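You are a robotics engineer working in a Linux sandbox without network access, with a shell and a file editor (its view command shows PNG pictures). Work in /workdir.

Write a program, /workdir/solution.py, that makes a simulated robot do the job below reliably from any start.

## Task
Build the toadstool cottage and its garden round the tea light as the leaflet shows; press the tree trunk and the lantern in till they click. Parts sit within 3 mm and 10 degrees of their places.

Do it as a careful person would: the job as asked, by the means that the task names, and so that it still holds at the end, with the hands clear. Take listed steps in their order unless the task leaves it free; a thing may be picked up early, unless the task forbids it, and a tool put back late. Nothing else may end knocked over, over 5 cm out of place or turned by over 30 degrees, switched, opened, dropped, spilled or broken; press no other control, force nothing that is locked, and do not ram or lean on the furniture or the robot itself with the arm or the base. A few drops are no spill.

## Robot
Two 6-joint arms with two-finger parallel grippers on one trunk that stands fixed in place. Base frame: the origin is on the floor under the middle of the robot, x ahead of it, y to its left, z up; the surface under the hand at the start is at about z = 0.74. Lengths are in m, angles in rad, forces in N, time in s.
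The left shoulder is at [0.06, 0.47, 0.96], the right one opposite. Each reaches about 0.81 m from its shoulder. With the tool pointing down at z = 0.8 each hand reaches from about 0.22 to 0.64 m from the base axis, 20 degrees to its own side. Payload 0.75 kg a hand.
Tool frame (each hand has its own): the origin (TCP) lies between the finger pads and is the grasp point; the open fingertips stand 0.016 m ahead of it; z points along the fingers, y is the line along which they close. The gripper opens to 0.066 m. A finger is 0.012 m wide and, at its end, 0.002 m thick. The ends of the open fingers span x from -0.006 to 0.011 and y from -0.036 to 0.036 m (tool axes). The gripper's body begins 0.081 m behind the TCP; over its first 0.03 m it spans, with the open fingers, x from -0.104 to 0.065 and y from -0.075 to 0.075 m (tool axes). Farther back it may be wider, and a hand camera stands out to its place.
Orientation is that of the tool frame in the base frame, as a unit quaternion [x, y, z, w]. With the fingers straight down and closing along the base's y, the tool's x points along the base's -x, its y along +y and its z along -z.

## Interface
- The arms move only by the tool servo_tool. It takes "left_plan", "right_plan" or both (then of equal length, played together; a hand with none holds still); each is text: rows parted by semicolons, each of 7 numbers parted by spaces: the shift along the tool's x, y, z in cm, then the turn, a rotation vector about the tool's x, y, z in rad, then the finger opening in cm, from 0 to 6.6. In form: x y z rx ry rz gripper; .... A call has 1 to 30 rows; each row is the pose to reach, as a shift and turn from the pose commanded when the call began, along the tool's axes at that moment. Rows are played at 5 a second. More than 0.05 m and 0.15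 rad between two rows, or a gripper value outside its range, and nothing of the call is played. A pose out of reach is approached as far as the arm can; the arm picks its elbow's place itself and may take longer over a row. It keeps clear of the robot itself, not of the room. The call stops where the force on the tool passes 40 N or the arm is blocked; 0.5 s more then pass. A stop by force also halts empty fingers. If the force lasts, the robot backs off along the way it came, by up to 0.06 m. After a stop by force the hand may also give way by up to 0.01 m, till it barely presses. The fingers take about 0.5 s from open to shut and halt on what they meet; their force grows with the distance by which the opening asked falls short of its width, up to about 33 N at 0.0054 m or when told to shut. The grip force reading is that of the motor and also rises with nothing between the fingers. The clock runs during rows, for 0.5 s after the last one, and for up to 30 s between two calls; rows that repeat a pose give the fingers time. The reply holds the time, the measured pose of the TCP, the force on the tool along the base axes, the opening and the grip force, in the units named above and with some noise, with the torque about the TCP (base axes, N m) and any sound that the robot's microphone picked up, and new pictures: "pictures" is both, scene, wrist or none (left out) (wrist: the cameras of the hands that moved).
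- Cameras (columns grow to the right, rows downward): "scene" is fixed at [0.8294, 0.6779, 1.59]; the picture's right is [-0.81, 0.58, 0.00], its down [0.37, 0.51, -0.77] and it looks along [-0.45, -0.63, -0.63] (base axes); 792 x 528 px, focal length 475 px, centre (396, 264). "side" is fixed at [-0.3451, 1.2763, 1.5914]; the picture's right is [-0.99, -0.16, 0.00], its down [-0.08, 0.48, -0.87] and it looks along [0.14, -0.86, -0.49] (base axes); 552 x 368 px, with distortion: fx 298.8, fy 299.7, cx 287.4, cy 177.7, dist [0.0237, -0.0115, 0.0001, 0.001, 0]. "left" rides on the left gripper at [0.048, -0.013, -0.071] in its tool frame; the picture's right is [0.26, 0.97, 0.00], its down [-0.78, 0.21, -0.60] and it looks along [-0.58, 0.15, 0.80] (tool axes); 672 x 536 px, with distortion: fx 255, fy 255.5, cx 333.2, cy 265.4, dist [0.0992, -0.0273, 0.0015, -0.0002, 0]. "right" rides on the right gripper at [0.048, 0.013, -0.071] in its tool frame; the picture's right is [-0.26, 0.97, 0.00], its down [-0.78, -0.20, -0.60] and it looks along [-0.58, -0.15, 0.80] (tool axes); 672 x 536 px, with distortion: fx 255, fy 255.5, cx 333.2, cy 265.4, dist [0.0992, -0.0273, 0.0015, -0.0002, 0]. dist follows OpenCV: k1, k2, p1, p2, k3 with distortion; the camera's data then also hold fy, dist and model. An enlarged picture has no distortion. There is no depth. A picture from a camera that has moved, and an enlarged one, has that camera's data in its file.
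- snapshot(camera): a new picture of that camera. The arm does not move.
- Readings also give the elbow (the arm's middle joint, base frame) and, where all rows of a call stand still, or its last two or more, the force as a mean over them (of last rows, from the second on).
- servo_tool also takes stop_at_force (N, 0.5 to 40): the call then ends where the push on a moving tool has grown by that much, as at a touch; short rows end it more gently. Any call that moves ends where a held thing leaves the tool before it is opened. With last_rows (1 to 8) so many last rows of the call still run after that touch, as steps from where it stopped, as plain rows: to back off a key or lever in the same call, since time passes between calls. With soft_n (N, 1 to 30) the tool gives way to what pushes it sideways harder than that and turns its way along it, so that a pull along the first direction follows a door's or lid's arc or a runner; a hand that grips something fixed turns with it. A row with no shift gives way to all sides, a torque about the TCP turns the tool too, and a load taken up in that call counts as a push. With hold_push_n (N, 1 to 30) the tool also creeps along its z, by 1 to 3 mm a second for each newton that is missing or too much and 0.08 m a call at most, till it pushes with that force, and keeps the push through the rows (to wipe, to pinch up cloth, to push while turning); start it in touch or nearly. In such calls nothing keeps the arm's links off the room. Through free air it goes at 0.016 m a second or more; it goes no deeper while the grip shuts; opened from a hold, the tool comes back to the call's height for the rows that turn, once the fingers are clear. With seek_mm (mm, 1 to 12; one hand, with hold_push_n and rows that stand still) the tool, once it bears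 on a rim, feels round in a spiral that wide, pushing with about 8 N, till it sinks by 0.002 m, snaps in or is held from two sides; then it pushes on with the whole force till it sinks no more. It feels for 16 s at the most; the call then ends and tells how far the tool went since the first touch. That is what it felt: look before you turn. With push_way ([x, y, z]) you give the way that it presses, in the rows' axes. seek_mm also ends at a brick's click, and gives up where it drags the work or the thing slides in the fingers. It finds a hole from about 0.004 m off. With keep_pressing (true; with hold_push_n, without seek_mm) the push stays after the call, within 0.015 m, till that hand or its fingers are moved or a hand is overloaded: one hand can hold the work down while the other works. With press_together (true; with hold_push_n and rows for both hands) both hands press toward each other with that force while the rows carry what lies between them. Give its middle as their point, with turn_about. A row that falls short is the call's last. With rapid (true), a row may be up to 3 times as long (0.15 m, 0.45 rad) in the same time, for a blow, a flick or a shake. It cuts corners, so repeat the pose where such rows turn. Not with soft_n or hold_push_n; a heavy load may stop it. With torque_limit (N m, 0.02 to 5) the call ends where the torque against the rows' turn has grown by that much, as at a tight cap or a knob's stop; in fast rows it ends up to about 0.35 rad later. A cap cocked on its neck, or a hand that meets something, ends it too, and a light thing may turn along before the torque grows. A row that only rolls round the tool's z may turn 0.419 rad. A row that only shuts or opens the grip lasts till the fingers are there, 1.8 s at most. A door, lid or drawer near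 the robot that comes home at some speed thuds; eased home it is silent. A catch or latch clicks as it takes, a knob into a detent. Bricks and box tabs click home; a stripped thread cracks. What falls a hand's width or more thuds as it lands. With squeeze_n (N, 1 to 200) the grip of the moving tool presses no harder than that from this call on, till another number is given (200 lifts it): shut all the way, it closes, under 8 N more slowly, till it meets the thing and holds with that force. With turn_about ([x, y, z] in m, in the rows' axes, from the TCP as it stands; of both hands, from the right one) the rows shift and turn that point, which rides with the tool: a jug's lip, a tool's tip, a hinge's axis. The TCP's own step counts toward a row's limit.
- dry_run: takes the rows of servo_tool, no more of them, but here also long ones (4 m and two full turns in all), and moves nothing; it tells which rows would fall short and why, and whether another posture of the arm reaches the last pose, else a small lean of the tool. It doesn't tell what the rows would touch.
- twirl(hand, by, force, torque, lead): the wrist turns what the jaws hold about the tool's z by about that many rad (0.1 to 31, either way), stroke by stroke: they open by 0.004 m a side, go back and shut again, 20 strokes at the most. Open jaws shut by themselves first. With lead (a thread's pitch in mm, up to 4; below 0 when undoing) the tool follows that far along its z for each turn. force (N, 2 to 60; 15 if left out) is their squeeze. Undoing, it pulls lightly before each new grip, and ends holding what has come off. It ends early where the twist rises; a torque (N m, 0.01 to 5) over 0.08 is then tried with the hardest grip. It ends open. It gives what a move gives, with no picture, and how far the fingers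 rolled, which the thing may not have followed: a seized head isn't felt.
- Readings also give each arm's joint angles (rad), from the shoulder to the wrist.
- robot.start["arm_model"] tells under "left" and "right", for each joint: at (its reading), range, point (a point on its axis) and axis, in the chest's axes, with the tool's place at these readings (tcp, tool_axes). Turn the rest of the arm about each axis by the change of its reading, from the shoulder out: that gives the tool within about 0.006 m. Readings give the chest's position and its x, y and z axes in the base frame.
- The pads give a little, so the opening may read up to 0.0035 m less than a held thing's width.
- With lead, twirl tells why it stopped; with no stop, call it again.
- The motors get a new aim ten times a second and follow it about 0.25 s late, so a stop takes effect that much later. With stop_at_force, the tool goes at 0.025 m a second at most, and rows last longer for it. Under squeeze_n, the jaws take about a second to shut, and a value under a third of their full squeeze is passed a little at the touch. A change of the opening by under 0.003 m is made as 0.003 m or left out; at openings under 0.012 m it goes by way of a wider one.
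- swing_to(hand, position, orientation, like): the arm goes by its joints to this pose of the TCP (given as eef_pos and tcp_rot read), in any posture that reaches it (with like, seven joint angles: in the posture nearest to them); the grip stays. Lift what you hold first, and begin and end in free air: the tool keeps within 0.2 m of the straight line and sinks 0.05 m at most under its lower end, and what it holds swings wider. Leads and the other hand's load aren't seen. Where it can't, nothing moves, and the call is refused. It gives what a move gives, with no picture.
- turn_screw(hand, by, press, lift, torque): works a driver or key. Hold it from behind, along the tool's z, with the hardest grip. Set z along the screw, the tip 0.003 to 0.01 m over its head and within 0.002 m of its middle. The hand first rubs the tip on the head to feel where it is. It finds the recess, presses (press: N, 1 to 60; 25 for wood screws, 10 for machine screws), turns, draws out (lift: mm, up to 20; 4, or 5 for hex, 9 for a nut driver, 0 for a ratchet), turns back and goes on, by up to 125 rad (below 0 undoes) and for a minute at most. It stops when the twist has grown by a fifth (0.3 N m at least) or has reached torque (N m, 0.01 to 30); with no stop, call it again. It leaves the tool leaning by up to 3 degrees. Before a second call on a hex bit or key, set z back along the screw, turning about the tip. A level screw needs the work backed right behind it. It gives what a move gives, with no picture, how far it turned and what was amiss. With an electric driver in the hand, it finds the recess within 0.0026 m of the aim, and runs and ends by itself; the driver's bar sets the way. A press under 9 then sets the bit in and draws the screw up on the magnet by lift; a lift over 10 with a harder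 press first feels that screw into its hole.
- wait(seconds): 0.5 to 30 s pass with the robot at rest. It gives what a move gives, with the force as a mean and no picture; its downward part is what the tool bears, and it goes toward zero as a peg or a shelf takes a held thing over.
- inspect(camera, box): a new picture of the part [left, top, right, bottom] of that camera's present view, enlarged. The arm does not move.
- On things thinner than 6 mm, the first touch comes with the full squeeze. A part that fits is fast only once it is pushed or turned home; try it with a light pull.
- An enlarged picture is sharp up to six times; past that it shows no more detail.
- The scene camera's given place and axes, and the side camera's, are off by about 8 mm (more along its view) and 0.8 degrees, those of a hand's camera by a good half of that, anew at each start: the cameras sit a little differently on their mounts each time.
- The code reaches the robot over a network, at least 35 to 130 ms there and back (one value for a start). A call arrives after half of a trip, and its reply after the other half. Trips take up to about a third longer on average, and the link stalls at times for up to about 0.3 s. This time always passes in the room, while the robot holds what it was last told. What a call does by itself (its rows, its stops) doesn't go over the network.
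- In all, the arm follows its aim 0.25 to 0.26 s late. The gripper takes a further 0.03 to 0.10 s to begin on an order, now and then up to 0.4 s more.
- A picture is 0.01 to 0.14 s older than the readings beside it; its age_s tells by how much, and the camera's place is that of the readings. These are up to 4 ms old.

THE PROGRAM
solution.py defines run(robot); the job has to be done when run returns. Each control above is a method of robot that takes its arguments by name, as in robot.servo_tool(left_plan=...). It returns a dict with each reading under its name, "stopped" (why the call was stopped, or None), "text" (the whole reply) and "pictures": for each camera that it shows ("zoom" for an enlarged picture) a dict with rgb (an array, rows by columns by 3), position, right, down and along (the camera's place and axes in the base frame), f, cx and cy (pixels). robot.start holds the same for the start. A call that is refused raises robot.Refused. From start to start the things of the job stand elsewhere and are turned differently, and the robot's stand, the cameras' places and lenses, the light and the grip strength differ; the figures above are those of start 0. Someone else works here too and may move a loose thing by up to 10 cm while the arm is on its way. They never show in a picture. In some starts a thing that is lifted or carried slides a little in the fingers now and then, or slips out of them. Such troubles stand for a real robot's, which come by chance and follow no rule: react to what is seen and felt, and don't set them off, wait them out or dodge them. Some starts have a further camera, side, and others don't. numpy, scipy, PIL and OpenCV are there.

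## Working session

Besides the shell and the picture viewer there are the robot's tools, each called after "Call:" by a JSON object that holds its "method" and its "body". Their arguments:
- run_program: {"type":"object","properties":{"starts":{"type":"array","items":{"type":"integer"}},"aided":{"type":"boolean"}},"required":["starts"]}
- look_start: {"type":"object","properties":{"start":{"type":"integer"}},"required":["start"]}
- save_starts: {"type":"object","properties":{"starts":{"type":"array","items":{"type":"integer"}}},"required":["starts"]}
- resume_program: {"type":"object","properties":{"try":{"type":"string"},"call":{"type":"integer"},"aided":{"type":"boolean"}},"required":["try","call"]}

Start 0 reads:
clock: 0.0
left_eef_pos: [0.357, 0.217, 1.0181]
left_tcp_rot: [0.002, 1.0, 0.006, -0.005]
left_ft_force: [0.3, -0.3, 0.9]
left_ft_torque: [-0.06, -0.02, 0.0]
left_opening: 0.0661
left_gripper_force: 0.1
left_joint angles: [0.707, 0.12, 0.0, 1.56, -0.002, 1.477, 0.703]
left_elbow: [0.1321, 0.408, 1.2512]
right_eef_pos: [0.3456, -0.0698, 0.9633]
right_tcp_rot: [-0.001, 1.0, -0.006, -0.003]
right_ft_force: [-0.2, 0.7, 0.1]
right_ft_torque: [-0.01, 0.02, 0.0]
right_opening: 0.0661
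right_gripper_force: 0.0
right_joint angles: [0.951, 0.501, 0.0, 1.175, 0.0, 1.482, 0.949]
right_elbow: [0.1738, -0.31, 1.1941]
chest position: [0.0001, -0.0002, 0.96]
chest axes: [[1.0, 0.0, 0.0], [0.0, 1.0, 0.0], [0.0, 0.0, 1.0]]
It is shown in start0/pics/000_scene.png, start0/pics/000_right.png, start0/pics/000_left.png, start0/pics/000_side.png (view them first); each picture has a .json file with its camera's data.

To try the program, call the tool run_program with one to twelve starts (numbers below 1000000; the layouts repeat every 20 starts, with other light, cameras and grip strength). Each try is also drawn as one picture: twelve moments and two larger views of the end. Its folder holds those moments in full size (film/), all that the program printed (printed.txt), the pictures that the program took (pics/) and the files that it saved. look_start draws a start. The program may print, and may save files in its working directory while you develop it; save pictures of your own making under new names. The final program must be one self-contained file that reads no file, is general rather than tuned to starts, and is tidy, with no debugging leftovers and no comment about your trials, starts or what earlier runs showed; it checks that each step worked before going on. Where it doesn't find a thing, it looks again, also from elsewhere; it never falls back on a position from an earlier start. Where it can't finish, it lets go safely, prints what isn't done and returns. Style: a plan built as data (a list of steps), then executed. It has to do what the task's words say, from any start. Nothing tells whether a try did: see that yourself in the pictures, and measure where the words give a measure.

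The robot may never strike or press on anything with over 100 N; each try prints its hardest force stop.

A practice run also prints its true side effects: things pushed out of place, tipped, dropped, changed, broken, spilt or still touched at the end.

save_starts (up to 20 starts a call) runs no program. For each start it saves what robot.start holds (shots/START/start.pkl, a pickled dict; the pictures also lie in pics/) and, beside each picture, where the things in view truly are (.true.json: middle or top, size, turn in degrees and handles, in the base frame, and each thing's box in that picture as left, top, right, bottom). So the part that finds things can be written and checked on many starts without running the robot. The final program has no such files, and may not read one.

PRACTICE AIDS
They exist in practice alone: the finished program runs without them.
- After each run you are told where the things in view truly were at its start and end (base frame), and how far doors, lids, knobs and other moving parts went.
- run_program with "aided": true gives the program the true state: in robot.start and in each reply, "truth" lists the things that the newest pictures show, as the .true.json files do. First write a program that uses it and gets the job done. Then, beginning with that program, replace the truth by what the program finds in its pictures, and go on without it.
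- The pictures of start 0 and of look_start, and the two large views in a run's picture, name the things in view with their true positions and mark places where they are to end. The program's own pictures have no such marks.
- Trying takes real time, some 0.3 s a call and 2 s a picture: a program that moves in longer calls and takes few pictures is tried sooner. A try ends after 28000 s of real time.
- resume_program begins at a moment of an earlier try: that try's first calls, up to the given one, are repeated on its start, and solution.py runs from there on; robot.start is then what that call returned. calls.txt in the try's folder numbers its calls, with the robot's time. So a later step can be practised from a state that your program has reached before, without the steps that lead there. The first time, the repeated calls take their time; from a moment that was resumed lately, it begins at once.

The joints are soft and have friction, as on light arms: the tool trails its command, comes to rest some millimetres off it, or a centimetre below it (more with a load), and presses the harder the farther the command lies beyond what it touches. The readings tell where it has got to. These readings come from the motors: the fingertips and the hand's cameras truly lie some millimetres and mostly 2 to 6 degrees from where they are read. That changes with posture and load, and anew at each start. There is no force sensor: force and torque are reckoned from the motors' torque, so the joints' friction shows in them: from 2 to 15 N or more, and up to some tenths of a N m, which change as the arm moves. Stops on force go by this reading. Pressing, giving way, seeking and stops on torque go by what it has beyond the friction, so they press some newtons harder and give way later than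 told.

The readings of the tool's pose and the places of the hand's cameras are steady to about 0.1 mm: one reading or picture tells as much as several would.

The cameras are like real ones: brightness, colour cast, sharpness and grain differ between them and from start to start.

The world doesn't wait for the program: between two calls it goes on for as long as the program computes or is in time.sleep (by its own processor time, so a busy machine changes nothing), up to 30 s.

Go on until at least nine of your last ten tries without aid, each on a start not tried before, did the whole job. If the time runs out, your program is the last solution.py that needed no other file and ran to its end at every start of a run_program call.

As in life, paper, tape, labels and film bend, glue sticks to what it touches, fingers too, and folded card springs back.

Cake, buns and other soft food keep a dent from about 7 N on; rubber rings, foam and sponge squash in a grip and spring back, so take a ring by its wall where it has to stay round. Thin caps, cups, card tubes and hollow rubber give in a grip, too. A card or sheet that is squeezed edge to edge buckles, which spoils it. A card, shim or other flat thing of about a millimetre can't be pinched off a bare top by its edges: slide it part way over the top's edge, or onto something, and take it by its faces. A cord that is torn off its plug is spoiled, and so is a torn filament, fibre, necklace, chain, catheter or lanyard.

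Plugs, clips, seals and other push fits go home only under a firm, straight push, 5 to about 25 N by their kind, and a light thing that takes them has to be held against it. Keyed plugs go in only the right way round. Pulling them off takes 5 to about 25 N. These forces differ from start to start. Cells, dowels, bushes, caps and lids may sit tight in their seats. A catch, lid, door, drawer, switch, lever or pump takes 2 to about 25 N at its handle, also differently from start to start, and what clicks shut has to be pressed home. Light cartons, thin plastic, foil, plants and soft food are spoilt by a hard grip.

```bash
cd /workdir; ls -laR . | head -50; nproc; free -g; python3 -c "import cv2, scipy, numpy; print(cv2.__version__, scipy.__version__, numpy.__version__)"; for f in start0/pics/*.json; do echo $f; cat $f; echo; done
```

```text
.:
total 16
drwxr-xr-x  4 agent agent 4096 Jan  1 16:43 .
drwxr-xr-x 22 root  root  4096 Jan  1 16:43 ..
drwxr-xr-x  2 agent agent 4096 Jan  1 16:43 pics
drwxr-xr-x  3 agent agent 4096 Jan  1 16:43 start0

./pics:
total 8
drwxr-xr-x 2 agent agent 4096 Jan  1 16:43 .
drwxr-xr-x 4 agent agent 4096 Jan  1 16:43 ..

./start0:
total 12
drwxr-xr-x 3 agent agent 4096 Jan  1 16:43 .
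drwxr-xr-x 4 agent agent 4096 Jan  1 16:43 ..
drwxr-xr-x 2 agent agent 4096 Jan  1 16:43 pics

./start0/pics:
total 2028
drwxr-xr-x 2 agent agent   4096 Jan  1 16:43 .
drwxr-xr-x 3 agent agent   4096 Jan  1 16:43 ..
-rw-r--r-- 1 agent agent    273 Jan  1  1970 000_left.json
-rw-r--r-- 1 agent agent 512218 Jan  1  1970 000_left.png
-rw-r--r-- 1 agent agent    280 Jan  1  1970 000_right.json
-rw-r--r-- 1 agent agent 517501 Jan  1  1970 000_right.png
-rw-r--r-- 1 agent agent    195 Jan  1  1970 000_scene.json
-rw-r--r-- 1 agent agent 694347 Jan  1  1970 000_scene.png
-rw-r--r-- 1 agent agent    275 Jan  1  1970 000_side.json
-rw-r--r-- 1 agent agent 318124 Jan  1  1970 000_side.png
2
               total        used        free      shared  buff/cache   available
Mem:               3           0           3           0           0           3
Swap:              0           0           0
4.12.0 1.16.1 2.3.5
start0/pics/000_left.json
{"position": [0.31, 0.203, 1.0889], "right": [-0.252, 0.9676, 0.0134], "down": [0.7822, 0.1955, 0.5915], "along": [0.5697, 0.1595, -0.8061], "f": 255.0, "cx": 333.2, "cy": 265.4, "fy": 255.5, "dist": [0.0992, -0.0273, 0.0015, -0.0002, 0], "model": "radial", "age_s": 0.026}
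start0/pics/000_right.json
{"position": [0.2975, -0.0558, 1.0339], "right": [0.2548, 0.9669, -0.0141], "down": [0.7797, -0.1968, 0.5944], "along": [0.5719, -0.1625, -0.8041], "f": 255.0, "cx": 333.2, "cy": 265.4, "fy": 255.5, "dist": [0.0992, -0.0273, 0.0015, -0.0002, 0], "model": "radial", "age_s": 0.028}
start0/pics/000_scene.json
{"position": [0.8294, 0.6779, 1.59], "right": [-0.8117, 0.584, 0.0], "down": [0.3692, 0.5132, -0.7748], "along": [-0.4525, -0.6289, -0.6322], "f": 475.4, "cx": 396.0, "cy": 264.0, "age_s": 0.019}
start0/pics/000_side.json
{"position": [-0.3451, 1.2763, 1.5914], "right": [-0.9868, -0.1622, 0.0], "down": [-0.0795, 0.4838, -0.8716], "along": [0.1414, -0.86, -0.4903], "f": 298.8, "cx": 287.4, "cy": 177.7, "fy": 299.7, "dist": [0.0237, -0.0115, 0.0001, 0.001, 0], "model": "radial", "age_s": 0.038}
```

View /workdir/start0/pics/000_scene.png

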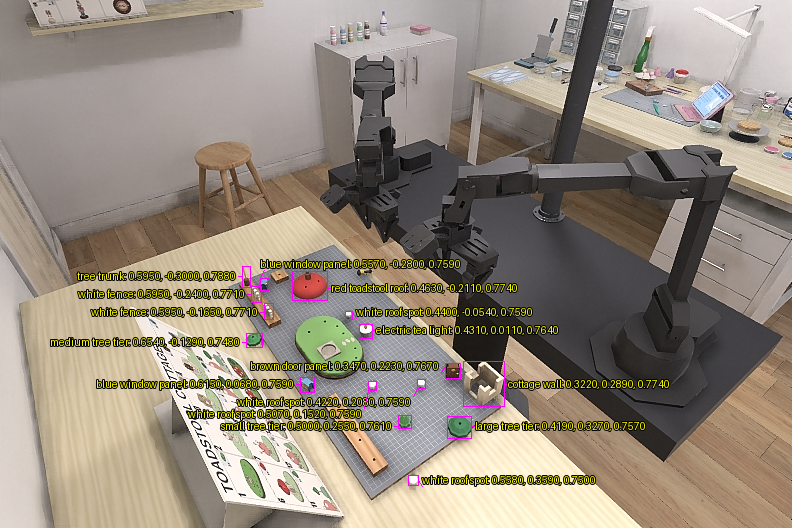

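View /workdir/start0/pics/000_right.png

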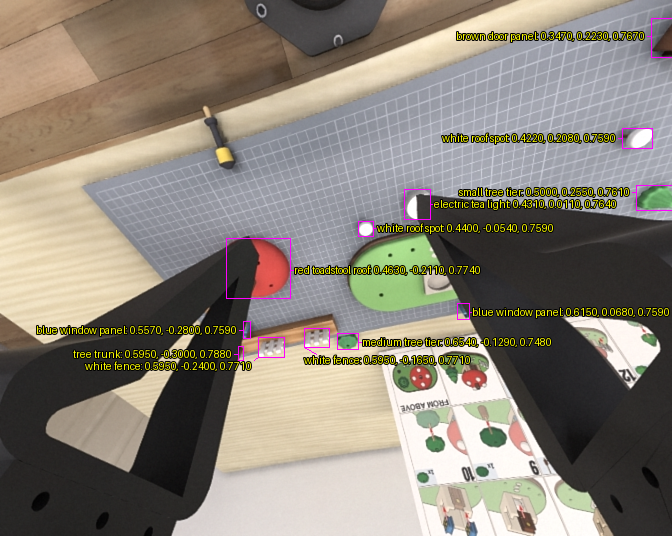

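View /workdir/start0/pics/000_left.png

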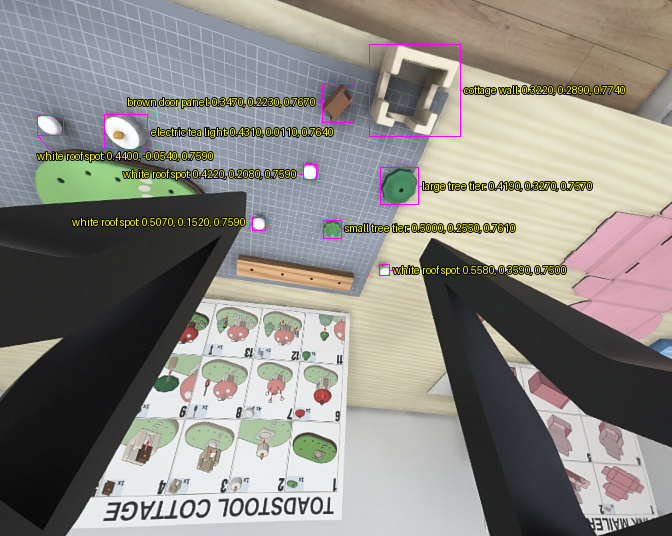

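View /workdir/start0/pics/000_side.png

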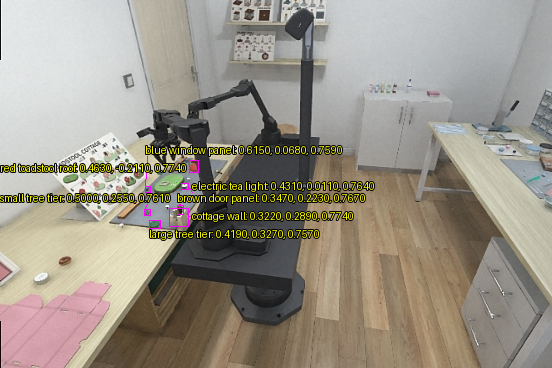

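Call:
{"method": "save_starts", "body": {"starts": [0,1,2,3,4,5,6,7,8,9,10,11,12,13,14,15,16,17,18,19]}}

```text
shots/0: start.pkl, pics/000_scene.true.json, pics/000_right.true.json, pics/000_left.true.json, pics/000_side.true.json
shots/1: start.pkl, pics/000_scene.true.json, pics/000_right.true.json, pics/000_left.true.json, pics/000_side.true.json
shots/2: start.pkl, pics/000_scene.true.json, pics/000_right.true.json, pics/000_left.true.json, pics/000_side.true.json
shots/3: start.pkl, pics/000_scene.true.json, pics/000_right.true.json, pics/000_left.true.json, pics/000_side.true.json
shots/4: start.pkl, pics/000_scene.true.json, pics/000_right.true.json, pics/000_left.true.json, pics/000_side.true.json
shots/5: start.pkl, pics/000_scene.true.json, pics/000_right.true.json, pics/000_left.true.json, pics/000_side.true.json
shots/6: start.pkl, pics/000_scene.true.json, pics/000_right.true.json, pics/000_left.true.json, pics/000_side.true.json
shots/7: start.pkl, pics/000_scene.true.json, pics/000_right.true.json, pics/000_left.true.json, pics/000_side.true.json
shots/8: start.pkl, pics/000_scene.true.json, pics/000_right.true.json, pics/000_left.true.json, pics/000_side.true.json
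shots/9: start.pkl, pics/000_scene.true.json, pics/000_right.true.json, pics/000_left.true.json, pics/000_side.true.json
shots/10: start.pkl, pics/000_scene.true.json, pics/000_right.true.json, pics/000_left.true.json, pics/000_side.true.json
shots/11: start.pkl, pics/000_scene.true.json, pics/000_right.true.json, pics/000_left.true.json, pics/000_side.true.json
shots/12: start.pkl, pics/000_scene.true.json, pics/000_right.true.json, pics/000_left.true.json, pics/000_side.true.json
shots/13: start.pkl, pics/000_scene.true.json, pics/000_right.true.json, pics/000_left.true.json, pics/000_side.true.json
shots/14: start.pkl, pics/000_scene.true.json, pics/000_right.true.json, pics/000_left.true.json, pics/000_side.true.json
shots/15: start.pkl, pics/000_scene.true.json, pics/000_right.true.json, pics/000_left.true.json, pics/000_side.true.json
shots/16: start.pkl, pics/000_scene.true.json, pics/000_right.true.json, pics/000_left.true.json, pics/000_side.true.json
shots/17: start.pkl, pics/000_scene.true.json, pics/000_right.true.json, pics/000_left.true.json, pics/000_side.true.json
shots/18: start.pkl, pics/000_scene.true.json, pics/000_right.true.json, pics/000_left.true.json, pics/000_side.true.json
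shots/19: start.pkl, pics/000_scene.true.json, pics/000_right.true.json, pics/000_left.true.json, pics/000_side.true.json
```

```bash
cd /workdir; ls shots/0 shots/0/pics; cat shots/0/pics/000_scene.true.json; python3 -c "
import pickle
d=pickle.load(open('shots/0/start.pkl','rb'))
for k,v in d.items():
    if k=='pictures':
        for c,p in v.items(): print(c,{a:(b.shape if a=='rgb' else b) for a,b in p.items()})
    else: print(k,repr(v))
"; pip list 2>/dev/null
```

```text
shots/0:
pics
start.pkl

shots/0/pics:
000_left.json
000_left.png
000_left.true.json
000_right.json
000_right.png
000_right.true.json
000_scene.json
000_scene.png
000_scene.true.json
000_side.json
000_side.png
000_side.true.json
{"time_s": 0.0, "things": [{"name": "electric tea light", "centre": [0.431, 0.011, 0.764], "size": [0.03, 0.03, 0.031], "yaw": -13.0, "tilt": 0, "foot_top_z": [0.749, 0.78], "box": [359, 324, 372, 338]}, {"name": "cottage wall", "centre": [0.322, 0.289, 0.774], "size": [0.056, 0.056, 0.05], "yaw": 92.0, "tilt": 0, "foot_top_z": [0.749, 0.799], "box": [463, 361, 504, 406]}, {"name": "brown door panel", "centre": [0.347, 0.223, 0.767], "size": [0.028, 0.014, 0.036], "yaw": 145.0, "tilt": 0, "foot_top_z": [0.749, 0.784], "box": [445, 363, 460, 378]}, {"name": "blue window panel", "centre": [0.615, 0.068, 0.759], "size": [0.026, 0.014, 0.02], "yaw": 107.0, "tilt": 0, "foot_top_z": [0.749, 0.769], "box": [300, 377, 314, 392]}, {"name": "blue window panel", "centre": [0.557, -0.28, 0.759], "size": [0.026, 0.014, 0.02], "yaw": -125.0, "tilt": 0, "foot_top_z": [0.749, 0.769], "box": [260, 278, 269, 290]}, {"name": "red toadstool roof", "centre": [0.463, -0.211, 0.774], "size": [0.092, 0.092, 0.05], "yaw": -133.0, "tilt": 0, "foot_top_z": [0.749, 0.799], "box": [292, 271, 327, 300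]}, {"name": "white roof spot", "centre": [0.558, 0.359, 0.75], "size": [0.017, 0.017, 0.02], "yaw": 164.0, "tilt": 0, "foot_top_z": [0.74, 0.76], "box": [408, 475, 418, 485]}, {"name": "white roof spot", "centre": [0.422, 0.208, 0.759], "size": [0.017, 0.017, 0.02], "yaw": -104.0, "tilt": 0, "foot_top_z": [0.749, 0.769], "box": [417, 379, 425, 388]}, {"name": "white roof spot", "centre": [0.44, -0.054, 0.759], "size": [0.017, 0.017, 0.02], "yaw": 47.0, "tilt": 0, "foot_top_z": [0.749, 0.769], "box": [345, 311, 352, 319]}, {"name": "white roof spot", "centre": [0.507, 0.152, 0.759], "size": [0.017, 0.017, 0.02], "yaw": 63.0, "tilt": 0, "foot_top_z": [0.749, 0.769], "box": [368, 381, 376, 390]}, {"name": "large tree tier", "centre": [0.419, 0.327, 0.757], "size": [0.046, 0.046, 0.016], "yaw": -116.0, "tilt": 0, "foot_top_z": [0.749, 0.765], "box": [447, 416, 471, 438]}, {"name": "medium tree tier", "centre": [0.654, -0.129, 0.748], "size": [0.036, 0.036, 0.015], "yaw": 79.0, "tilt": 0, "foot_top_z": [0.74, 0.755], "box": [246, 333, 262, 347]}, {"name": "small tree tier", "centre": [0.5, 0.255, 0.761], "size": [0.026, 0.026, 0.025], "yaw": -90.0, "tilt": 0, "foot_top_z": [0.749, 0.774], "box": [398, 415, 411, 428]}, {"name": "white fence", "centre": [0.595, -0.165, 0.771], "size": [0.04, 0.007, 0.036], "yaw": -90.0, "tilt": 0, "foot_top_z": [0.753, 0.789], "box": [264, 303, 273, 319]}, {"name": "white fence", "centre": [0.595, -0.24, 0.771], "size": [0.04, 0.007, 0.036], "yaw": -90.0, "tilt": 0, "foot_top_z": [0.753, 0.789], "box": [251, 286, 261, 302]}, {"name": "tree trunk", "centre": [0.595, -0.3, 0.788], "size": [0.015, 0.015, 0.073], "yaw": -90.0, "tilt": 0, "foot_top_z": [0.752, 0.825], "box": [242, 266, 250, 287]}]}stopped None
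text 'clock: 0.0\nleft_eef_pos: [0.357, 0.217, 1.0181]\nleft_tcp_rot: [0.002, 1.0, 0.006, -0.005]\nleft_ft_force: [0.3, -0.3, 0.9]\nleft_ft_torque: [-0.06, -0.02, 0.0]\nleft_opening: 0.0661\nleft_gripper_force: 0.1\nleft_joint angles: [0.707, 0.12, 0.0, 1.56, -0.002, 1.477, 0.703]\nleft_elbow: [0.1321, 0.408, 1.2512]\nright_eef_pos: [0.3456, -0.0698, 0.9633]\nright_tcp_rot: [-0.001, 1.0, -0.006, -0.003]\nright_ft_force: [-0.2, 0.7, 0.1]\nright_ft_torque: [-0.01, 0.02, 0.0]\nright_opening: 0.0661\nright_gripper_force: 0.0\nright_joint angles: [0.951, 0.501, 0.0, 1.175, 0.0, 1.482, 0.949]\nright_elbow: [0.1738, -0.31, 1.1941]\nchest position: [0.0001, -0.0002, 0.96]\nchest axes: [[1.0, 0.0, 0.0], [0.0, 1.0, 0.0], [0.0, 0.0, 1.0]]'
clock 0.0
left_eef_pos [0.357, 0.217, 1.0181]
left_tcp_rot [0.002, 1.0, 0.006, -0.005]
left_ft_force [0.3, -0.3, 0.9]
left_ft_torque [-0.06, -0.02, 0.0]
left_opening 0.0661
left_gripper_force 0.1
left_joint angles [0.707, 0.12, 0.0, 1.56, -0.002, 1.477, 0.703]
left_elbow [0.1321, 0.408, 1.2512]
right_eef_pos [0.3456, -0.0698, 0.9633]
right_tcp_rot [-0.001, 1.0, -0.006, -0.003]
right_ft_force [-0.2, 0.7, 0.1]
right_ft_torque [-0.01, 0.02, 0.0]
right_opening 0.0661
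right_gripper_force 0.0
right_joint angles [0.951, 0.501, 0.0, 1.175, 0.0, 1.482, 0.949]
right_elbow [0.1738, -0.31, 1.1941]
chest position [0.0001, -0.0002, 0.96]
chest axes [[1.0, 0.0, 0.0], [0.0, 1.0, 0.0], [0.0, 0.0, 1.0]]
scene {'position': array([0.8294, 0.6779, 1.59  ]), 'right': array([-0.8117,  0.584 ,  0.    ]), 'down': array([ 0.3692,  0.5132, -0.7748]), 'along': array([-0.4525, -0.6289, -0.6322]), 'f': 475.4, 'cx': 396.0, 'cy': 264.0, 'age_s': 0.019, 'rgb': (528, 792, 3)}
right {'position': array([ 0.2975, -0.0558,  1.0339]), 'right': array([ 0.2548,  0.9669, -0.0141]), 'down': array([ 0.7797, -0.1968,  0.5944]), 'along': array([ 0.5719, -0.1625, -0.8041]), 'f': 255.0, 'cx': 333.2, 'cy': 265.4, 'fy': 255.5, 'dist': array([ 0.0992, -0.0273,  0.0015, -0.0002,  0.    ]), 'model': 'radial', 'age_s': 0.028, 'rgb': (536, 672, 3)}
left {'position': array([0.31  , 0.203 , 1.0889]), 'right': array([-0.252 ,  0.9676,  0.0134]), 'down': array([0.7822, 0.1955, 0.5915]), 'along': array([ 0.5697,  0.1595, -0.8061]), 'f': 255.0, 'cx': 333.2, 'cy': 265.4, 'fy': 255.5, 'dist': array([ 0.0992, -0.0273,  0.0015, -0.0002,  0.    ]), 'model': 'radial', 'age_s': 0.026, 'rgb': (536, 672, 3)}
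side {'position': array([-0.3451,  1.2763,  1.5914]), 'right': array([-0.9868, -0.1622,  0.    ]), 'down': array([-0.0795,  0.4838, -0.8716]), 'along': array([ 0.1414, -0.86  , -0.4903]), 'f': 298.8, 'cx': 287.4, 'cy': 177.7, 'fy': 299.7, 'dist': array([ 0.0237, -0.0115,  0.0001,  0.001 ,  0.    ]), 'model': 'radial', 'age_s': 0.038, 'rgb': (368, 552, 3)}
arm_model {'left': {'at': [0.70616, 0.12025, 0.0, 1.56102, -0.00105, 1.47655, 0.70267], 'range': [[-3.05433, 3.05433], [-1.81514, 1.22173], [0.0, 0.0], [0.03491, 3.10669], [-3.05433, 3.05433], [-1.8326, 2.19911], [-3.05433, 3.05433]], 'point': [[0.06, 0.47, -0.048], [0.06, 0.47, 0.0], [0.06, 0.47, 0.0], [0.1324, 0.4083, 0.2907], [0.2836, 0.2793, 0.2686], [0.3592, 0.2148, 0.2576], [0.358, 0.2159, 0.1529]], 'axis': [[0.0, 0.0, -1.0], [0.649, 0.7608, 0.0], [0.0, 0.0, 0.0], [0.649, 0.7608, 0.0], [-0.7562, 0.645, 0.1103], [0.6491, 0.7607, 0.001], [0.0117, -0.0112, 0.9999]], 'slides': [False, False, False, False, False, False, False], 'tcp': [0.357, 0.217, 0.0579], 'tool_axes': [[-0.9999, 0.0028, 0.0109], [0.003, 0.9999, 0.0112], [-0.0109, 0.0112, -0.9999]]}, 'right': {'at': [0.9519, 0.50178, 0.0, 1.17426, -0.0007, 1.48109, 0.94876], 'range': [[-3.05433, 3.05433], [-1.81514, 1.22173], [0.0, 0.0], [0.03491, 3.10669], [-3.05433, 3.05433], [-1.8326, 2.19911], [-3.05433, 3.05433]], 'point': [[0.06, -0.47, -0.0481], [0.06, -0.47, 0.0], [0.06, -0.47, 0.0], [0.174, -0.31, 0.2344], [0.2894, -0.148, 0.2134], [0.3471, -0.067, 0.2029], [0.3462, -0.0683, 0.0982]], 'axis': [[0.0, 0.0, 1.0], [-0.8145, 0.5802, 0.0], [0.0, 0.0, 0.0], [-0.8145, 0.5802, 0.0], [0.577, 0.81, -0.1049], [-0.8145, 0.5801, -0.0007], [-0.0084, -0.013, -0.9999]], 'slides': [False, False, False, False, False, False, False], 'tcp': [0.3455, -0.0696, 0.0032], 'tool_axes':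 [[-1.0, -0.0023, 0.0077], [-0.0024, 0.9999, -0.013], [-0.0076, -0.013, -0.9999]]}}
```

```bash
cd /workdir; python3 -c "
import json,glob
for s in range(20):
    seen={}
    for f in sorted(glob.glob(f'shots/{s}/pics/*.true.json')):
        for t in json.load(open(f))['things']:
            seen[(t['name'],tuple(t['centre']))]=t
    print('== start',s, len(seen))
    if s<4:
        for k,t in sorted(seen.items()): print('  ',t['name'],t['centre'],t['size'],t['yaw'],t['tilt'],t['foot_top_z'], {a:b for a,b in t.items() if a not in('name','centre','size','yaw','tilt','foot_top_z','box')})
"; python3 -m pip list 2>/dev/null; which gcc g++ cc; python3 --version
```

```text
== start 0 16
   blue window panel [0.557, -0.28, 0.759] [0.026, 0.014, 0.02] -125.0 0 [0.749, 0.769] {}
   blue window panel [0.615, 0.068, 0.759] [0.026, 0.014, 0.02] 107.0 0 [0.749, 0.769] {}
   brown door panel [0.347, 0.223, 0.767] [0.028, 0.014, 0.036] 145.0 0 [0.749, 0.784] {}
   cottage wall [0.322, 0.289, 0.774] [0.056, 0.056, 0.05] 92.0 0 [0.749, 0.799] {}
   electric tea light [0.431, 0.011, 0.764] [0.03, 0.03, 0.031] -13.0 0 [0.749, 0.78] {}
   large tree tier [0.419, 0.327, 0.757] [0.046, 0.046, 0.016] -116.0 0 [0.749, 0.765] {}
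   medium tree tier [0.654, -0.129, 0.748] [0.036, 0.036, 0.015] 79.0 0 [0.74, 0.755] {}
   red toadstool roof [0.463, -0.211, 0.774] [0.092, 0.092, 0.05] -133.0 0 [0.749, 0.799] {}
   small tree tier [0.5, 0.255, 0.761] [0.026, 0.026, 0.025] -90.0 0 [0.749, 0.774] {}
   tree trunk [0.595, -0.3, 0.788] [0.015, 0.015, 0.073] -90.0 0 [0.752, 0.825] {}
   white fence [0.595, -0.24, 0.771] [0.04, 0.007, 0.036] -90.0 0 [0.753, 0.789] {}
   white fence [0.595, -0.165, 0.771] [0.04, 0.007, 0.036] -90.0 0 [0.753, 0.789] {}
   white roof spot [0.422, 0.208, 0.759] [0.017, 0.017, 0.02] -104.0 0 [0.749, 0.769] {}
   white roof spot [0.44, -0.054, 0.759] [0.017, 0.017, 0.02] 47.0 0 [0.749, 0.769] {}
   white roof spot [0.507, 0.152, 0.759] [0.017, 0.017, 0.02] 63.0 0 [0.749, 0.769] {}
   white roof spot [0.558, 0.359, 0.75] [0.017, 0.017, 0.02] 164.0 0 [0.74, 0.76] {}
== start 1 16
   blue window panel [0.272, 0.038, 0.759] [0.026, 0.014, 0.02] 113.0 0 [0.749, 0.769] {}
   blue window panel [0.612, 0.102, 0.747] [0.026, 0.014, 0.02] 93.0 90 [0.74, 0.754] {}
   brown door panel [0.315, -0.272, 0.767] [0.028, 0.014, 0.036] -131.0 0 [0.749, 0.784] {}
   cottage wall [0.439, 0.088, 0.774] [0.056, 0.056, 0.05] -46.0 0 [0.749, 0.799] {}
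   electric tea light [0.338, -0.346, 0.764] [0.03, 0.03, 0.031] 101.0 0 [0.749, 0.78] {}
   large tree tier [0.47, 0.224, 0.757] [0.046, 0.046, 0.016] 100.0 0 [0.749, 0.765] {}
   medium tree tier [0.477, -0.45, 0.753] [0.036, 0.036, 0.015] 117.0 22 [0.737, 0.769] {}
   red toadstool roof [0.45, -0.285, 0.774] [0.092, 0.092, 0.05] -78.0 0 [0.749, 0.799] {}
   small tree tier [0.45, 0.155, 0.761] [0.026, 0.026, 0.025] -90.0 0 [0.749, 0.774] {}
   tree trunk [0.545, -0.4, 0.788] [0.015, 0.015, 0.073] -90.0 0 [0.752, 0.825] {}
   white fence [0.545, -0.34, 0.771] [0.04, 0.007, 0.036] -90.0 0 [0.753, 0.789] {}
   white fence [0.545, -0.265, 0.771] [0.04, 0.007, 0.036] -90.0 0 [0.753, 0.789] {}
   white roof spot [0.311, 0.246, 0.75] [0.017, 0.017, 0.02] -59.0 0 [0.74, 0.76] {}
   white roof spot [0.335, 0.202, 0.759] [0.017, 0.017, 0.02] 109.0 0 [0.749, 0.769] {}
   white roof spot [0.338, 0.074, 0.759] [0.017, 0.017, 0.02] 131.0 0 [0.749, 0.769] {}
   white roof spot [0.387, -0.007, 0.759] [0.017, 0.017, 0.02] 114.0 0 [0.749, 0.769] {}
== start 2 16
   blue window panel [0.431, -0.172, 0.759] [0.026, 0.014, 0.02] -132.0 0 [0.749, 0.769] {}
   blue window panel [0.536, 0.206, 0.759] [0.026, 0.014, 0.02] -168.0 0 [0.749, 0.769] {}
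   brown door panel [0.5, -0.311, 0.767] [0.028, 0.014, 0.036] 88.0 0 [0.749, 0.784] {}
   cottage wall [0.381, 0.283, 0.774] [0.056, 0.056, 0.05] 148.0 0 [0.749, 0.799] {}
   electric tea light [0.484, 0.337, 0.764] [0.03, 0.03, 0.031] -1.0 0 [0.749, 0.78] {}
   large tree tier [0.404, 0.2, 0.757] [0.046, 0.046, 0.016] 85.0 0 [0.749, 0.765] {}
   medium tree tier [0.443, -0.348, 0.754] [0.036, 0.036, 0.015] 179.0 25 [0.739, 0.768] {}
   red toadstool roof [0.435, -0.076, 0.774] [0.092, 0.092, 0.05] 21.0 0 [0.749, 0.799] {}
   small tree tier [0.55, 0.255, 0.761] [0.026, 0.026, 0.025] -90.0 0 [0.749, 0.774] {}
   tree trunk [0.645, -0.3, 0.788] [0.015, 0.015, 0.073] -90.0 0 [0.752, 0.825] {}
   white fence [0.645, -0.24, 0.771] [0.04, 0.007, 0.036] -90.0 0 [0.753, 0.789] {}
   white fence [0.645, -0.165, 0.771] [0.04, 0.007, 0.036] -90.0 0 [0.753, 0.789] {}
   white roof spot [0.417, 0.02, 0.759] [0.017, 0.017, 0.02] -107.0 0 [0.749, 0.769] {}
   white roof spot [0.506, 0.267, 0.759] [0.017, 0.017, 0.02] -141.0 0 [0.749, 0.769] {}
   white roof spot [0.592, 0.161, 0.759] [0.017, 0.017, 0.02] -101.0 180 [0.749, 0.769] {}
   white roof spot [0.62, 0.328, 0.759] [0.017, 0.017, 0.02] -179.0 0 [0.749, 0.769] {}
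== start 3 16
   blue window panel [0.428, 0.253, 0.759] [0.026, 0.014, 0.02] 146.0 0 [0.749, 0.769] {}
   blue window panel [0.631, 0.221, 0.759] [0.026, 0.014, 0.02] -70.0 0 [0.749, 0.769] {}
   brown door panel [0.323, -0.177, 0.767] [0.028, 0.014, 0.036] -159.0 0 [0.749, 0.784] {}
   cottage wall [0.505, 0.215, 0.774] [0.056, 0.056, 0.05] -82.0 0 [0.749, 0.799] {}
   electric tea light [0.333, 0.248, 0.764] [0.03, 0.03, 0.031] 119.0 0 [0.749, 0.78] {}
   large tree tier [0.64, 0.35, 0.756] [0.046, 0.046, 0.016] -66.0 23 [0.736, 0.775] {}
   medium tree tier [0.415, -0.276, 0.756] [0.036, 0.036, 0.015] 66.0 0 [0.749, 0.764] {}
   red toadstool roof [0.458, -0.132, 0.774] [0.092, 0.092, 0.05] 156.0 0 [0.749, 0.799] {}
   small tree tier [0.5, 0.305, 0.761] [0.026, 0.026, 0.025] -90.0 0 [0.749, 0.774] {}
   tree trunk [0.595, -0.25, 0.788] [0.015, 0.015, 0.073] -90.0 0 [0.752, 0.825] {}
   white fence [0.595, -0.19, 0.771] [0.04, 0.007, 0.036] -90.0 0 [0.753, 0.789] {}
   white fence [0.595, -0.115, 0.771] [0.04, 0.007, 0.036] -90.0 0 [0.753, 0.789] {}
   white roof spot [0.324, 0.127, 0.759] [0.017, 0.017, 0.02] 161.0 0 [0.749, 0.769] {}
   white roof spot [0.343, 0.081, 0.759] [0.017, 0.017, 0.02] 34.0 0 [0.749, 0.769] {}
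   white roof spot [0.459, 0.35, 0.759] [0.017, 0.017, 0.02] 66.0 0 [0.749, 0.769] {}
   white roof spot [0.55, 0.353, 0.759] [0.017, 0.017, 0.02] -6.0 0 [0.749, 0.769] {}
== start 4 16
== start 5 16
== start 6 16
== start 7 16
== start 8 16
== start 9 16
== start 10 16
== start 11 16
== start 12 16
== start 13 16
== start 14 16
== start 15 16
== start 16 16
== start 17 16
== start 18 16
== start 19 16
Python 3.13.15which: no gcc in (/usr/local/sbin:/usr/local/bin:/usr/sbin:/usr/bin:/sbin:/bin)
which: no g++ in (/usr/local/sbin:/usr/local/bin:/usr/sbin:/usr/bin:/sbin:/bin)
which: no cc in (/usr/local/sbin:/usr/local/bin:/usr/sbin:/usr/bin:/sbin:/bin)
```

Call:
{"method": "look_start", "body": {"start": 1}}

```text
clock: 0.0
left_eef_pos: [0.33, 0.1257, 1.0407]
left_tcp_rot: [0.002, 1.0, 0.007, -0.005]
left_ft_force: [-0.4, 0.3, 0.4]
left_ft_torque: [0.04, -0.02, 0.01]
left_opening: 0.0661
left_gripper_force: 0.1
left_joint angles: [0.906, 0.284, 0.0, 1.257, 0.0, 1.62, 0.902]
left_elbow: [0.1471, 0.3589, 1.231]
right_eef_pos: [0.3601, -0.2115, 1.0426]
right_tcp_rot: [-0.002, 1.0, -0.005, -0.005]
right_ft_force: [0.0, 0.6, -1.1]
right_ft_torque: [-0.01, 0.02, 0.0]
right_opening: 0.0661
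right_gripper_force: 0.0
right_joint angles: [0.712, 0.134, 0.0, 1.459, 0.0, 1.564, 0.709]
right_elbow: [0.1351, -0.4051, 1.249]
chest position: [0.0002, -0.0, 0.9599]
chest axes: [[1.0, 0.0, 0.0], [0.0, 1.0, 0.0], [0.0, 0.0, 1.0]]
pictures: runs/002_start1/pics/000_scene.png, runs/002_start1/pics/000_right.png, runs/002_start1/pics/000_left.png, runs/002_start1/pics/000_side.png
```

```bash
cd /workdir; python3 -c "
import json,glob
rows={}
for s in range(20):
    seen={}
    for f in sorted(glob.glob(f'shots/{s}/pics/*.true.json')):
        for t in json.load(open(f))['things']:
            seen[(t['name'],tuple(t['centre']))]=t
    tr=[t for t in seen.values() if t['name']=='tree trunk'][0]
    print('== start',s,'trunk',tr['centre'])
    for k,t in sorted(seen.items()):
        if t['tilt']>2 or abs(t['foot_top_z'][0]-0.749)>0.0015 and t['name'] not in('tree trunk','white fence'): print('    ',t['name'],t['centre'],t['yaw'],t['tilt'],t['foot_top_z'])
        rows.setdefault(t['name'],[]).append(t['centre'])
import numpy as np
for k,v in rows.items():
    v=np.array(v); print(k,v.min(0),v.max(0))
"; python3 -c "
import pkgutil; print([m.name for m in pkgutil.iter_modules() if 'site-packages' in str(getattr(m.module_finder,'path',''))])"
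```

```text
== start 0 trunk [0.595, -0.3, 0.788]
     medium tree tier [0.654, -0.129, 0.748] 79.0 0 [0.74, 0.755]
     white roof spot [0.558, 0.359, 0.75] 164.0 0 [0.74, 0.76]
== start 1 trunk [0.545, -0.4, 0.788]
     blue window panel [0.612, 0.102, 0.747] 93.0 90 [0.74, 0.754]
     medium tree tier [0.477, -0.45, 0.753] 117.0 22 [0.737, 0.769]
     white roof spot [0.311, 0.246, 0.75] -59.0 0 [0.74, 0.76]
== start 2 trunk [0.645, -0.3, 0.788]
     medium tree tier [0.443, -0.348, 0.754] 179.0 25 [0.739, 0.768]
     white roof spot [0.592, 0.161, 0.759] -101.0 180 [0.749, 0.769]
== start 3 trunk [0.595, -0.25, 0.788]
     large tree tier [0.64, 0.35, 0.756] -66.0 23 [0.736, 0.775]
== start 4 trunk [0.595, -0.25, 0.788]
     cottage wall [0.656, 0.362, 0.771] -18.0 10 [0.74, 0.801]
     white roof spot [0.313, 0.29, 0.75] -34.0 20 [0.736, 0.763]
     white roof spot [0.64, 0.183, 0.75] 59.0 0 [0.74, 0.76]
== start 5 trunk [0.595, -0.3, 0.788]
     blue window panel [0.303, -0.123, 0.755] -3.0 26 [0.74, 0.769]
== start 6 trunk [0.595, -0.3, 0.788]
     electric tea light [0.303, 0.262, 0.76] 97.0 27 [0.739, 0.782]
     white roof spot [0.644, -0.095, 0.75] 95.0 0 [0.74, 0.76]
== start 7 trunk [0.545, -0.25, 0.788]
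     cottage wall [0.599, 0.251, 0.771] 86.0 14 [0.74, 0.803]
     white roof spot [0.597, 0.037, 0.75] -55.0 0 [0.74, 0.76]
== start 8 trunk [0.545, -0.3, 0.788]
     medium tree tier [0.6, -0.29, 0.752] 152.0 18 [0.738, 0.767]
     white roof spot [0.587, 0.274, 0.75] -147.0 20 [0.736, 0.763]
     white roof spot [0.6, 0.202, 0.75] 163.0 0 [0.74, 0.76]
== start 9 trunk [0.645, -0.3, 0.788]
     white roof spot [0.477, 0.349, 0.75] 175.0 0 [0.74, 0.76]
     white roof spot [0.618, 0.347, 0.75] -160.0 0 [0.74, 0.76]
     white roof spot [0.699, 0.214, 0.75] 30.0 0 [0.74, 0.76]
== start 10 trunk [0.595, -0.3, 0.788]
     medium tree tier [0.663, -0.172, 0.748] 134.0 0 [0.74, 0.755]
     white roof spot [0.584, 0.348, 0.75] -113.0 0 [0.74, 0.76]
== start 11 trunk [0.545, -0.4, 0.788]
     large tree tier [0.601, 0.259, 0.748] -26.0 0 [0.74, 0.756]
     medium tree tier [0.6, -0.177, 0.752] 10.0 18 [0.739, 0.766]
== start 12 trunk [0.595, -0.3, 0.788]
     cottage wall [0.641, 0.341, 0.77] 31.0 10 [0.74, 0.8]
     electric tea light [0.304, 0.234, 0.761] -51.0 31 [0.736, 0.785]
     white roof spot [0.542, 0.343, 0.75] 71.0 20 [0.737, 0.763]
     white roof spot [0.576, 0.153, 0.761] 27.0 6 [0.75, 0.772]
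== start 13 trunk [0.595, -0.3, 0.788]
     medium tree tier [0.309, -0.022, 0.754] -143.0 28 [0.736, 0.772]
     white roof spot [0.654, 0.113, 0.75] -19.0 0 [0.74, 0.76]
== start 14 trunk [0.545, -0.35, 0.788]
     electric tea light [0.616, -0.13, 0.755] 81.0 0 [0.74, 0.771]
     white roof spot [0.547, 0.306, 0.75] 127.0 0 [0.74, 0.76]
== start 15 trunk [0.595, -0.3, 0.788]
     cottage wall [0.658, 0.27, 0.77] 12.0 10 [0.74, 0.801]
     electric tea light [0.305, -0.164, 0.761] 13.0 35 [0.738, 0.784]
     large tree tier [0.536, 0.351, 0.754] 133.0 17 [0.737, 0.771]
     white roof spot [0.644, -0.105, 0.75] 141.0 0 [0.74, 0.76]
== start 16 trunk [0.595, -0.25, 0.788]
     electric tea light [0.386, 0.401, 0.761] 62.0 31 [0.737, 0.784]
     white roof spot [0.638, 0.277, 0.75] 148.0 0 [0.74, 0.76]
== start 17 trunk [0.595, -0.25, 0.788]
     electric tea light [0.305, 0.167, 0.761] -131.0 35 [0.736, 0.786]
     white roof spot [0.301, 0.301, 0.75] -171.0 0 [0.74, 0.76]
== start 18 trunk [0.595, -0.3, 0.788]
     medium tree tier [0.308, -0.117, 0.754] -91.0 27 [0.739, 0.769]
     white roof spot [0.313, 0.038, 0.75] 9.0 20 [0.737, 0.763]
     white roof spot [0.614, 0.251, 0.761] 119.0 6 [0.75, 0.772]
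== start 19 trunk [0.595, -0.25, 0.788]
     blue window panel [0.301, 0.011, 0.75] -94.0 0 [0.74, 0.76]
     blue window panel [0.656, 0.285, 0.747] 39.0 90 [0.74, 0.754]
     white roof spot [0.309, 0.158, 0.75] -47.0 0 [0.74, 0.76]
     white roof spot [0.475, 0.404, 0.75] -103.0 0 [0.74, 0.76]
blue window panel [ 0.272 -0.331  0.747] [0.656 0.33  0.759]
brown door panel [ 0.288 -0.311  0.767] [0.633 0.336 0.767]
cottage wall [0.322 0.009 0.77 ] [0.658 0.362 0.774]
electric tea light [ 0.268 -0.346  0.755] [0.63  0.401 0.764]
large tree tier [0.268 0.02  0.748] [0.64  0.364 0.757]
medium tree tier [ 0.273 -0.45   0.748] [0.663 0.052 0.756]
red toadstool roof [ 0.35  -0.287  0.774] [ 0.516 -0.076  0.774]
small tree tier [0.45  0.155 0.761] [0.55  0.305 0.761]
tree trunk [ 0.545 -0.4    0.788] [ 0.645 -0.25   0.788]
white fence [ 0.545 -0.34   0.771] [ 0.645 -0.115  0.771]
white roof spot [ 0.301 -0.105  0.75 ] [0.699 0.404 0.761]
['OpenGL', 'PIL', 'absl', 'etils', 'fsspec', 'glfw', 'importlib_resources', 'mujoco', 'numpy', 'scipy', 'typing_extensions', 'zipp']
```

View /workdir/runs/002_start1/pics/000_scene.png

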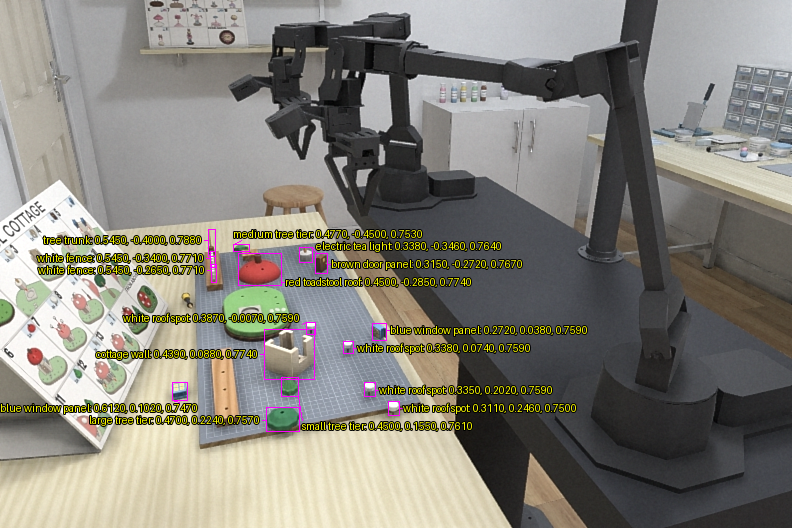

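```bash
cd /workdir; cat > solution.py <<'EOF'
import numpy as np, json
def run(robot):
    print(json.dumps(robot.start.get('truth'), indent=0)[:6000])
    print([m for m in dir(robot) if not m.startswith('_')])
    r=robot.inspect(camera='left', box=[80,300,360,530])
    print(r['text']); print({k:(v.shape if k=='rgb' else v) for k,v in r['pictures']['zoom'].items()})
    r=robot.inspect(camera='scene', box=[280,290,400,390])
    print({k:(v.shape if k=='rgb' else v) for k,v in r['pictures']['zoom'].items()})
    r=robot.inspect(camera='scene', box=[220,240,340,350])
    r=robot.inspect(camera='scene', box=[400,340,520,450])
    r=robot.inspect(camera='left', box=[310,30,470,150])
    print({k:(v.shape if k=='rgb' else v) for k,v in r['pictures']['zoom'].items()})
    r=robot.inspect(camera='left', box=[0,0,672,536])
    print({k:(v.shape if k=='rgb' else v) for k,v in r['pictures']['zoom'].items()})
    print(r['text'])
EOF
```

```text
(no output)
```

Call:
{"method": "run_program", "body": {"starts": [0], "aided": true}}

```text
start 0: the program ran to its end; ended at 0 s after 6 calls; force stops 0; side effects: none; picture: runs/003_start0/film.png
truly, at the start (base frame, m): electric tea light middle [0.431, 0.011, 0.764], turned -13.0 degrees; cottage wall middle [0.322, 0.289, 0.774], turned 92.0 degrees; brown door panel middle [0.347, 0.223, 0.767], turned 145.0 degrees; blue window panel middle [0.615, 0.068, 0.759], turned 107.0 degrees; blue window panel middle [0.557, -0.28, 0.759], turned -125.0 degrees; red toadstool roof middle [0.463, -0.211, 0.774], turned -133.0 degrees; white roof spot middle [0.558, 0.359, 0.75], turned 164.0 degrees; white roof spot middle [0.422, 0.208, 0.759], turned -104.0 degrees; white roof spot middle [0.44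, -0.054, 0.759], turned 47.0 degrees; white roof spot middle [0.507, 0.152, 0.759], turned 63.0 degrees; large tree tier middle [0.419, 0.327, 0.757], turned -116.0 degrees; medium tree tier middle [0.654, -0.129, 0.748], turned 79.0 degrees; small tree tier middle [0.5, 0.255, 0.761], turned -90.0 degrees; white fence middle [0.595, -0.165, 0.771], turned -90.0 degrees; white fence middle [0.595, -0.24, 0.771], turned -90.0 degrees; tree trunk middle [0.595, -0.3, 0.788], turned -90.0 degrees
truly, at the end (base frame, m): electric tea light middle [0.431, 0.011, 0.764], turned -13.0 degrees; cottage wall middle [0.322, 0.289, 0.774], turned 92.0 degrees; brown door panel middle [0.347, 0.223, 0.767], turned 145.0 degrees; blue window panel middle [0.615, 0.068, 0.759], turned 107.0 degrees; blue window panel middle [0.557, -0.28, 0.759], turned -125.0 degrees; red toadstool roof middle [0.463, -0.211, 0.774], turned -133.0 degrees; white roof spot middle [0.558, 0.359, 0.75], turned 164.0 degrees; white roof spot middle [0.422, 0.208, 0.759], turned -104.0 degrees; white roof spot middle [0.44, -0.054, 0.759], turned 47.0 degrees; white roof spot middle [0.507, 0.152, 0.759], turned 63.0 degrees; large tree tier middle [0.419, 0.327, 0.757], turned -116.0 degrees; medium tree tier middle [0.654, -0.129, 0.748], turned 79.0 degrees; small tree tier middle [0.5, 0.255, 0.761], turned -90.0 degrees; white fence middle [0.595, -0.165, 0.771], turned -90.0 degrees; white fence middle [0.595, -0.24, 0.771], turned -90.0 degrees; tree trunk middle [0.595, -0.3, 0.788], turned -90.0 degrees
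e roof spot",
"centre": [
0.422,
0.208,
0.759
],
"size": [
0.017,
0.017,
0.02
],
"yaw": -104.0,
"tilt": 0,
"foot_top_z": [
0.749,
0.769
]
},
{
"name": "white roof spot",
"centre": [
0.44,
-0.054,
0.759
],
"size": [
0.017,
0.017,
0.02
],
"yaw": 47.0,
"tilt": 0,
"foot_top_z": [
0.749,
0.769
]
},
{
"name": "white roof spot",
"centre": [
0.507,
0.152,
0.759
],
"size": [
0.017,
0.017,
0.02
],
"yaw": 63.0,
"tilt": 0,
"foot_top_z": [
0.749,
0.769
]
},
{
"name": "large tree tier",
"centre": [
0.419,
0.327,
0.757
],
"size": [
0.046,
0.046,
0.016
],
"yaw": -116.0,
"tilt": 0,
"foot_top_z": [
0.749,
0.765
]
},
{
"name": "medium tree tier",
"centre": [
0.654,
-0.129,
0.748
],
"size": [
0.036,
0.036,
0.015
],
"yaw": 79.0,
"tilt": 0,
"foot_top_z": [
0.74,
0.755
]
},
{
"name": "small tree tier",
"centre": [
0.5,
0.255,
0.761
],
"size": [
0.026,
0.026,
0.025
],
"yaw": -90.0,
"tilt": 0,
"foot_top_z": [
0.749,
0.774
]
},
{
"name": "white fence",
"centre": [
0.595,
-0.165,
0.771
],
"size": [
0.04,
0.007,
0.036
],
"yaw": -90.0,
"tilt": 0,
"foot_top_z": [
0.753,
0.789
]
},
{
"name": "white fence",
"centre": [
0.595,
-0.24,
0.771
],
"size": [
0.04,
0.007,
0.036
],
"yaw": -90.0,
"tilt": 0,
"foot_top_z": [
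0.753,
0.789
]
},
{
"name": "tree trunk",
"centre": [
0.595,
-0.3,
0.788
],
"size": [
0.015,
0.015,
0.073
],
"yaw": -90.0,
"tilt": 0,
"foot_top_z": [
0.752,
0.825
]
}
]
['Refused', 'start']
2.51 times; it has an f, cx and cy of its own
{'position': array([0.31  , 0.203 , 1.0889]), 'right': array([-0.252 ,  0.9676,  0.0134]), 'down': array([0.7822, 0.1955, 0.5915]), 'along': array([ 0.5697,  0.1595, -0.8062]), 'f': 640.8, 'cx': 600.5, 'cy': -80.7, 'age_s': 0.039, 'rgb': (538, 672, 3)}
{'position': array([0.8294, 0.6779, 1.59  ]), 'right': array([-0.8117,  0.584 ,  0.    ]), 'down': array([ 0.3692,  0.5132, -0.7748]), 'along': array([-0.4525, -0.6289, -0.6322]), 'f': 2510.1, 'cx': 691.7, 'cy': -137.3, 'age_s': 0.036, 'rgb': (528, 792, 3)}
{'position': array([0.31  , 0.203 , 1.0889]), 'right': array([-0.252 ,  0.9676,  0.0135]), 'down': array([0.7822, 0.1955, 0.5915]), 'along': array([ 0.5697,  0.1596, -0.8061]), 'f': 1108.7, 'cx': 99.0, 'cy': 993.8, 'age_s': 0.023, 'rgb': (538, 672, 3)}
{'position': array([0.31  , 0.203 , 1.0889]), 'right': array([-0.252 ,  0.9676,  0.0135]), 'down': array([0.7822, 0.1955, 0.5915]), 'along': array([ 0.5697,  0.1596, -0.8061]), 'f': 274.2, 'cx': 332.5, 'cy': 267.3, 'age_s': 0.027, 'rgb': (538, 672, 3)}
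1.08 times; it has an f, cx and cy of its own
```

```bash
cd /workdir; ls -R runs/003_start0; cat runs/003_start0/calls.txt
```

```text
runs/003_start0:
calls.txt
film
film.png
pics
printed.txt
solution.py

runs/003_start0/film:
00_0s.png
01_0s.png
02_0s.png
03_0s.png
04_0s.png
05_0s.png
06_0s.png
07_0s.png
08_0s.png
09_0s.png
10_0s.png
11_0s.png

runs/003_start0/pics:
000_left.json
000_left.png
000_right.json
000_right.png
000_scene.json
000_scene.png
000_side.json
000_side.png
001_zoom.json
001_zoom.png
002_zoom.json
002_zoom.png
003_zoom.json
003_zoom.png
004_zoom.json
004_zoom.png
005_zoom.json
005_zoom.png
006_zoom.json
006_zoom.png
1 0.1 s inspect
2 0.1 s inspect
3 0.2 s inspect
4 0.3 s inspect
5 0.3 s inspect
6 0.4 s inspect
```

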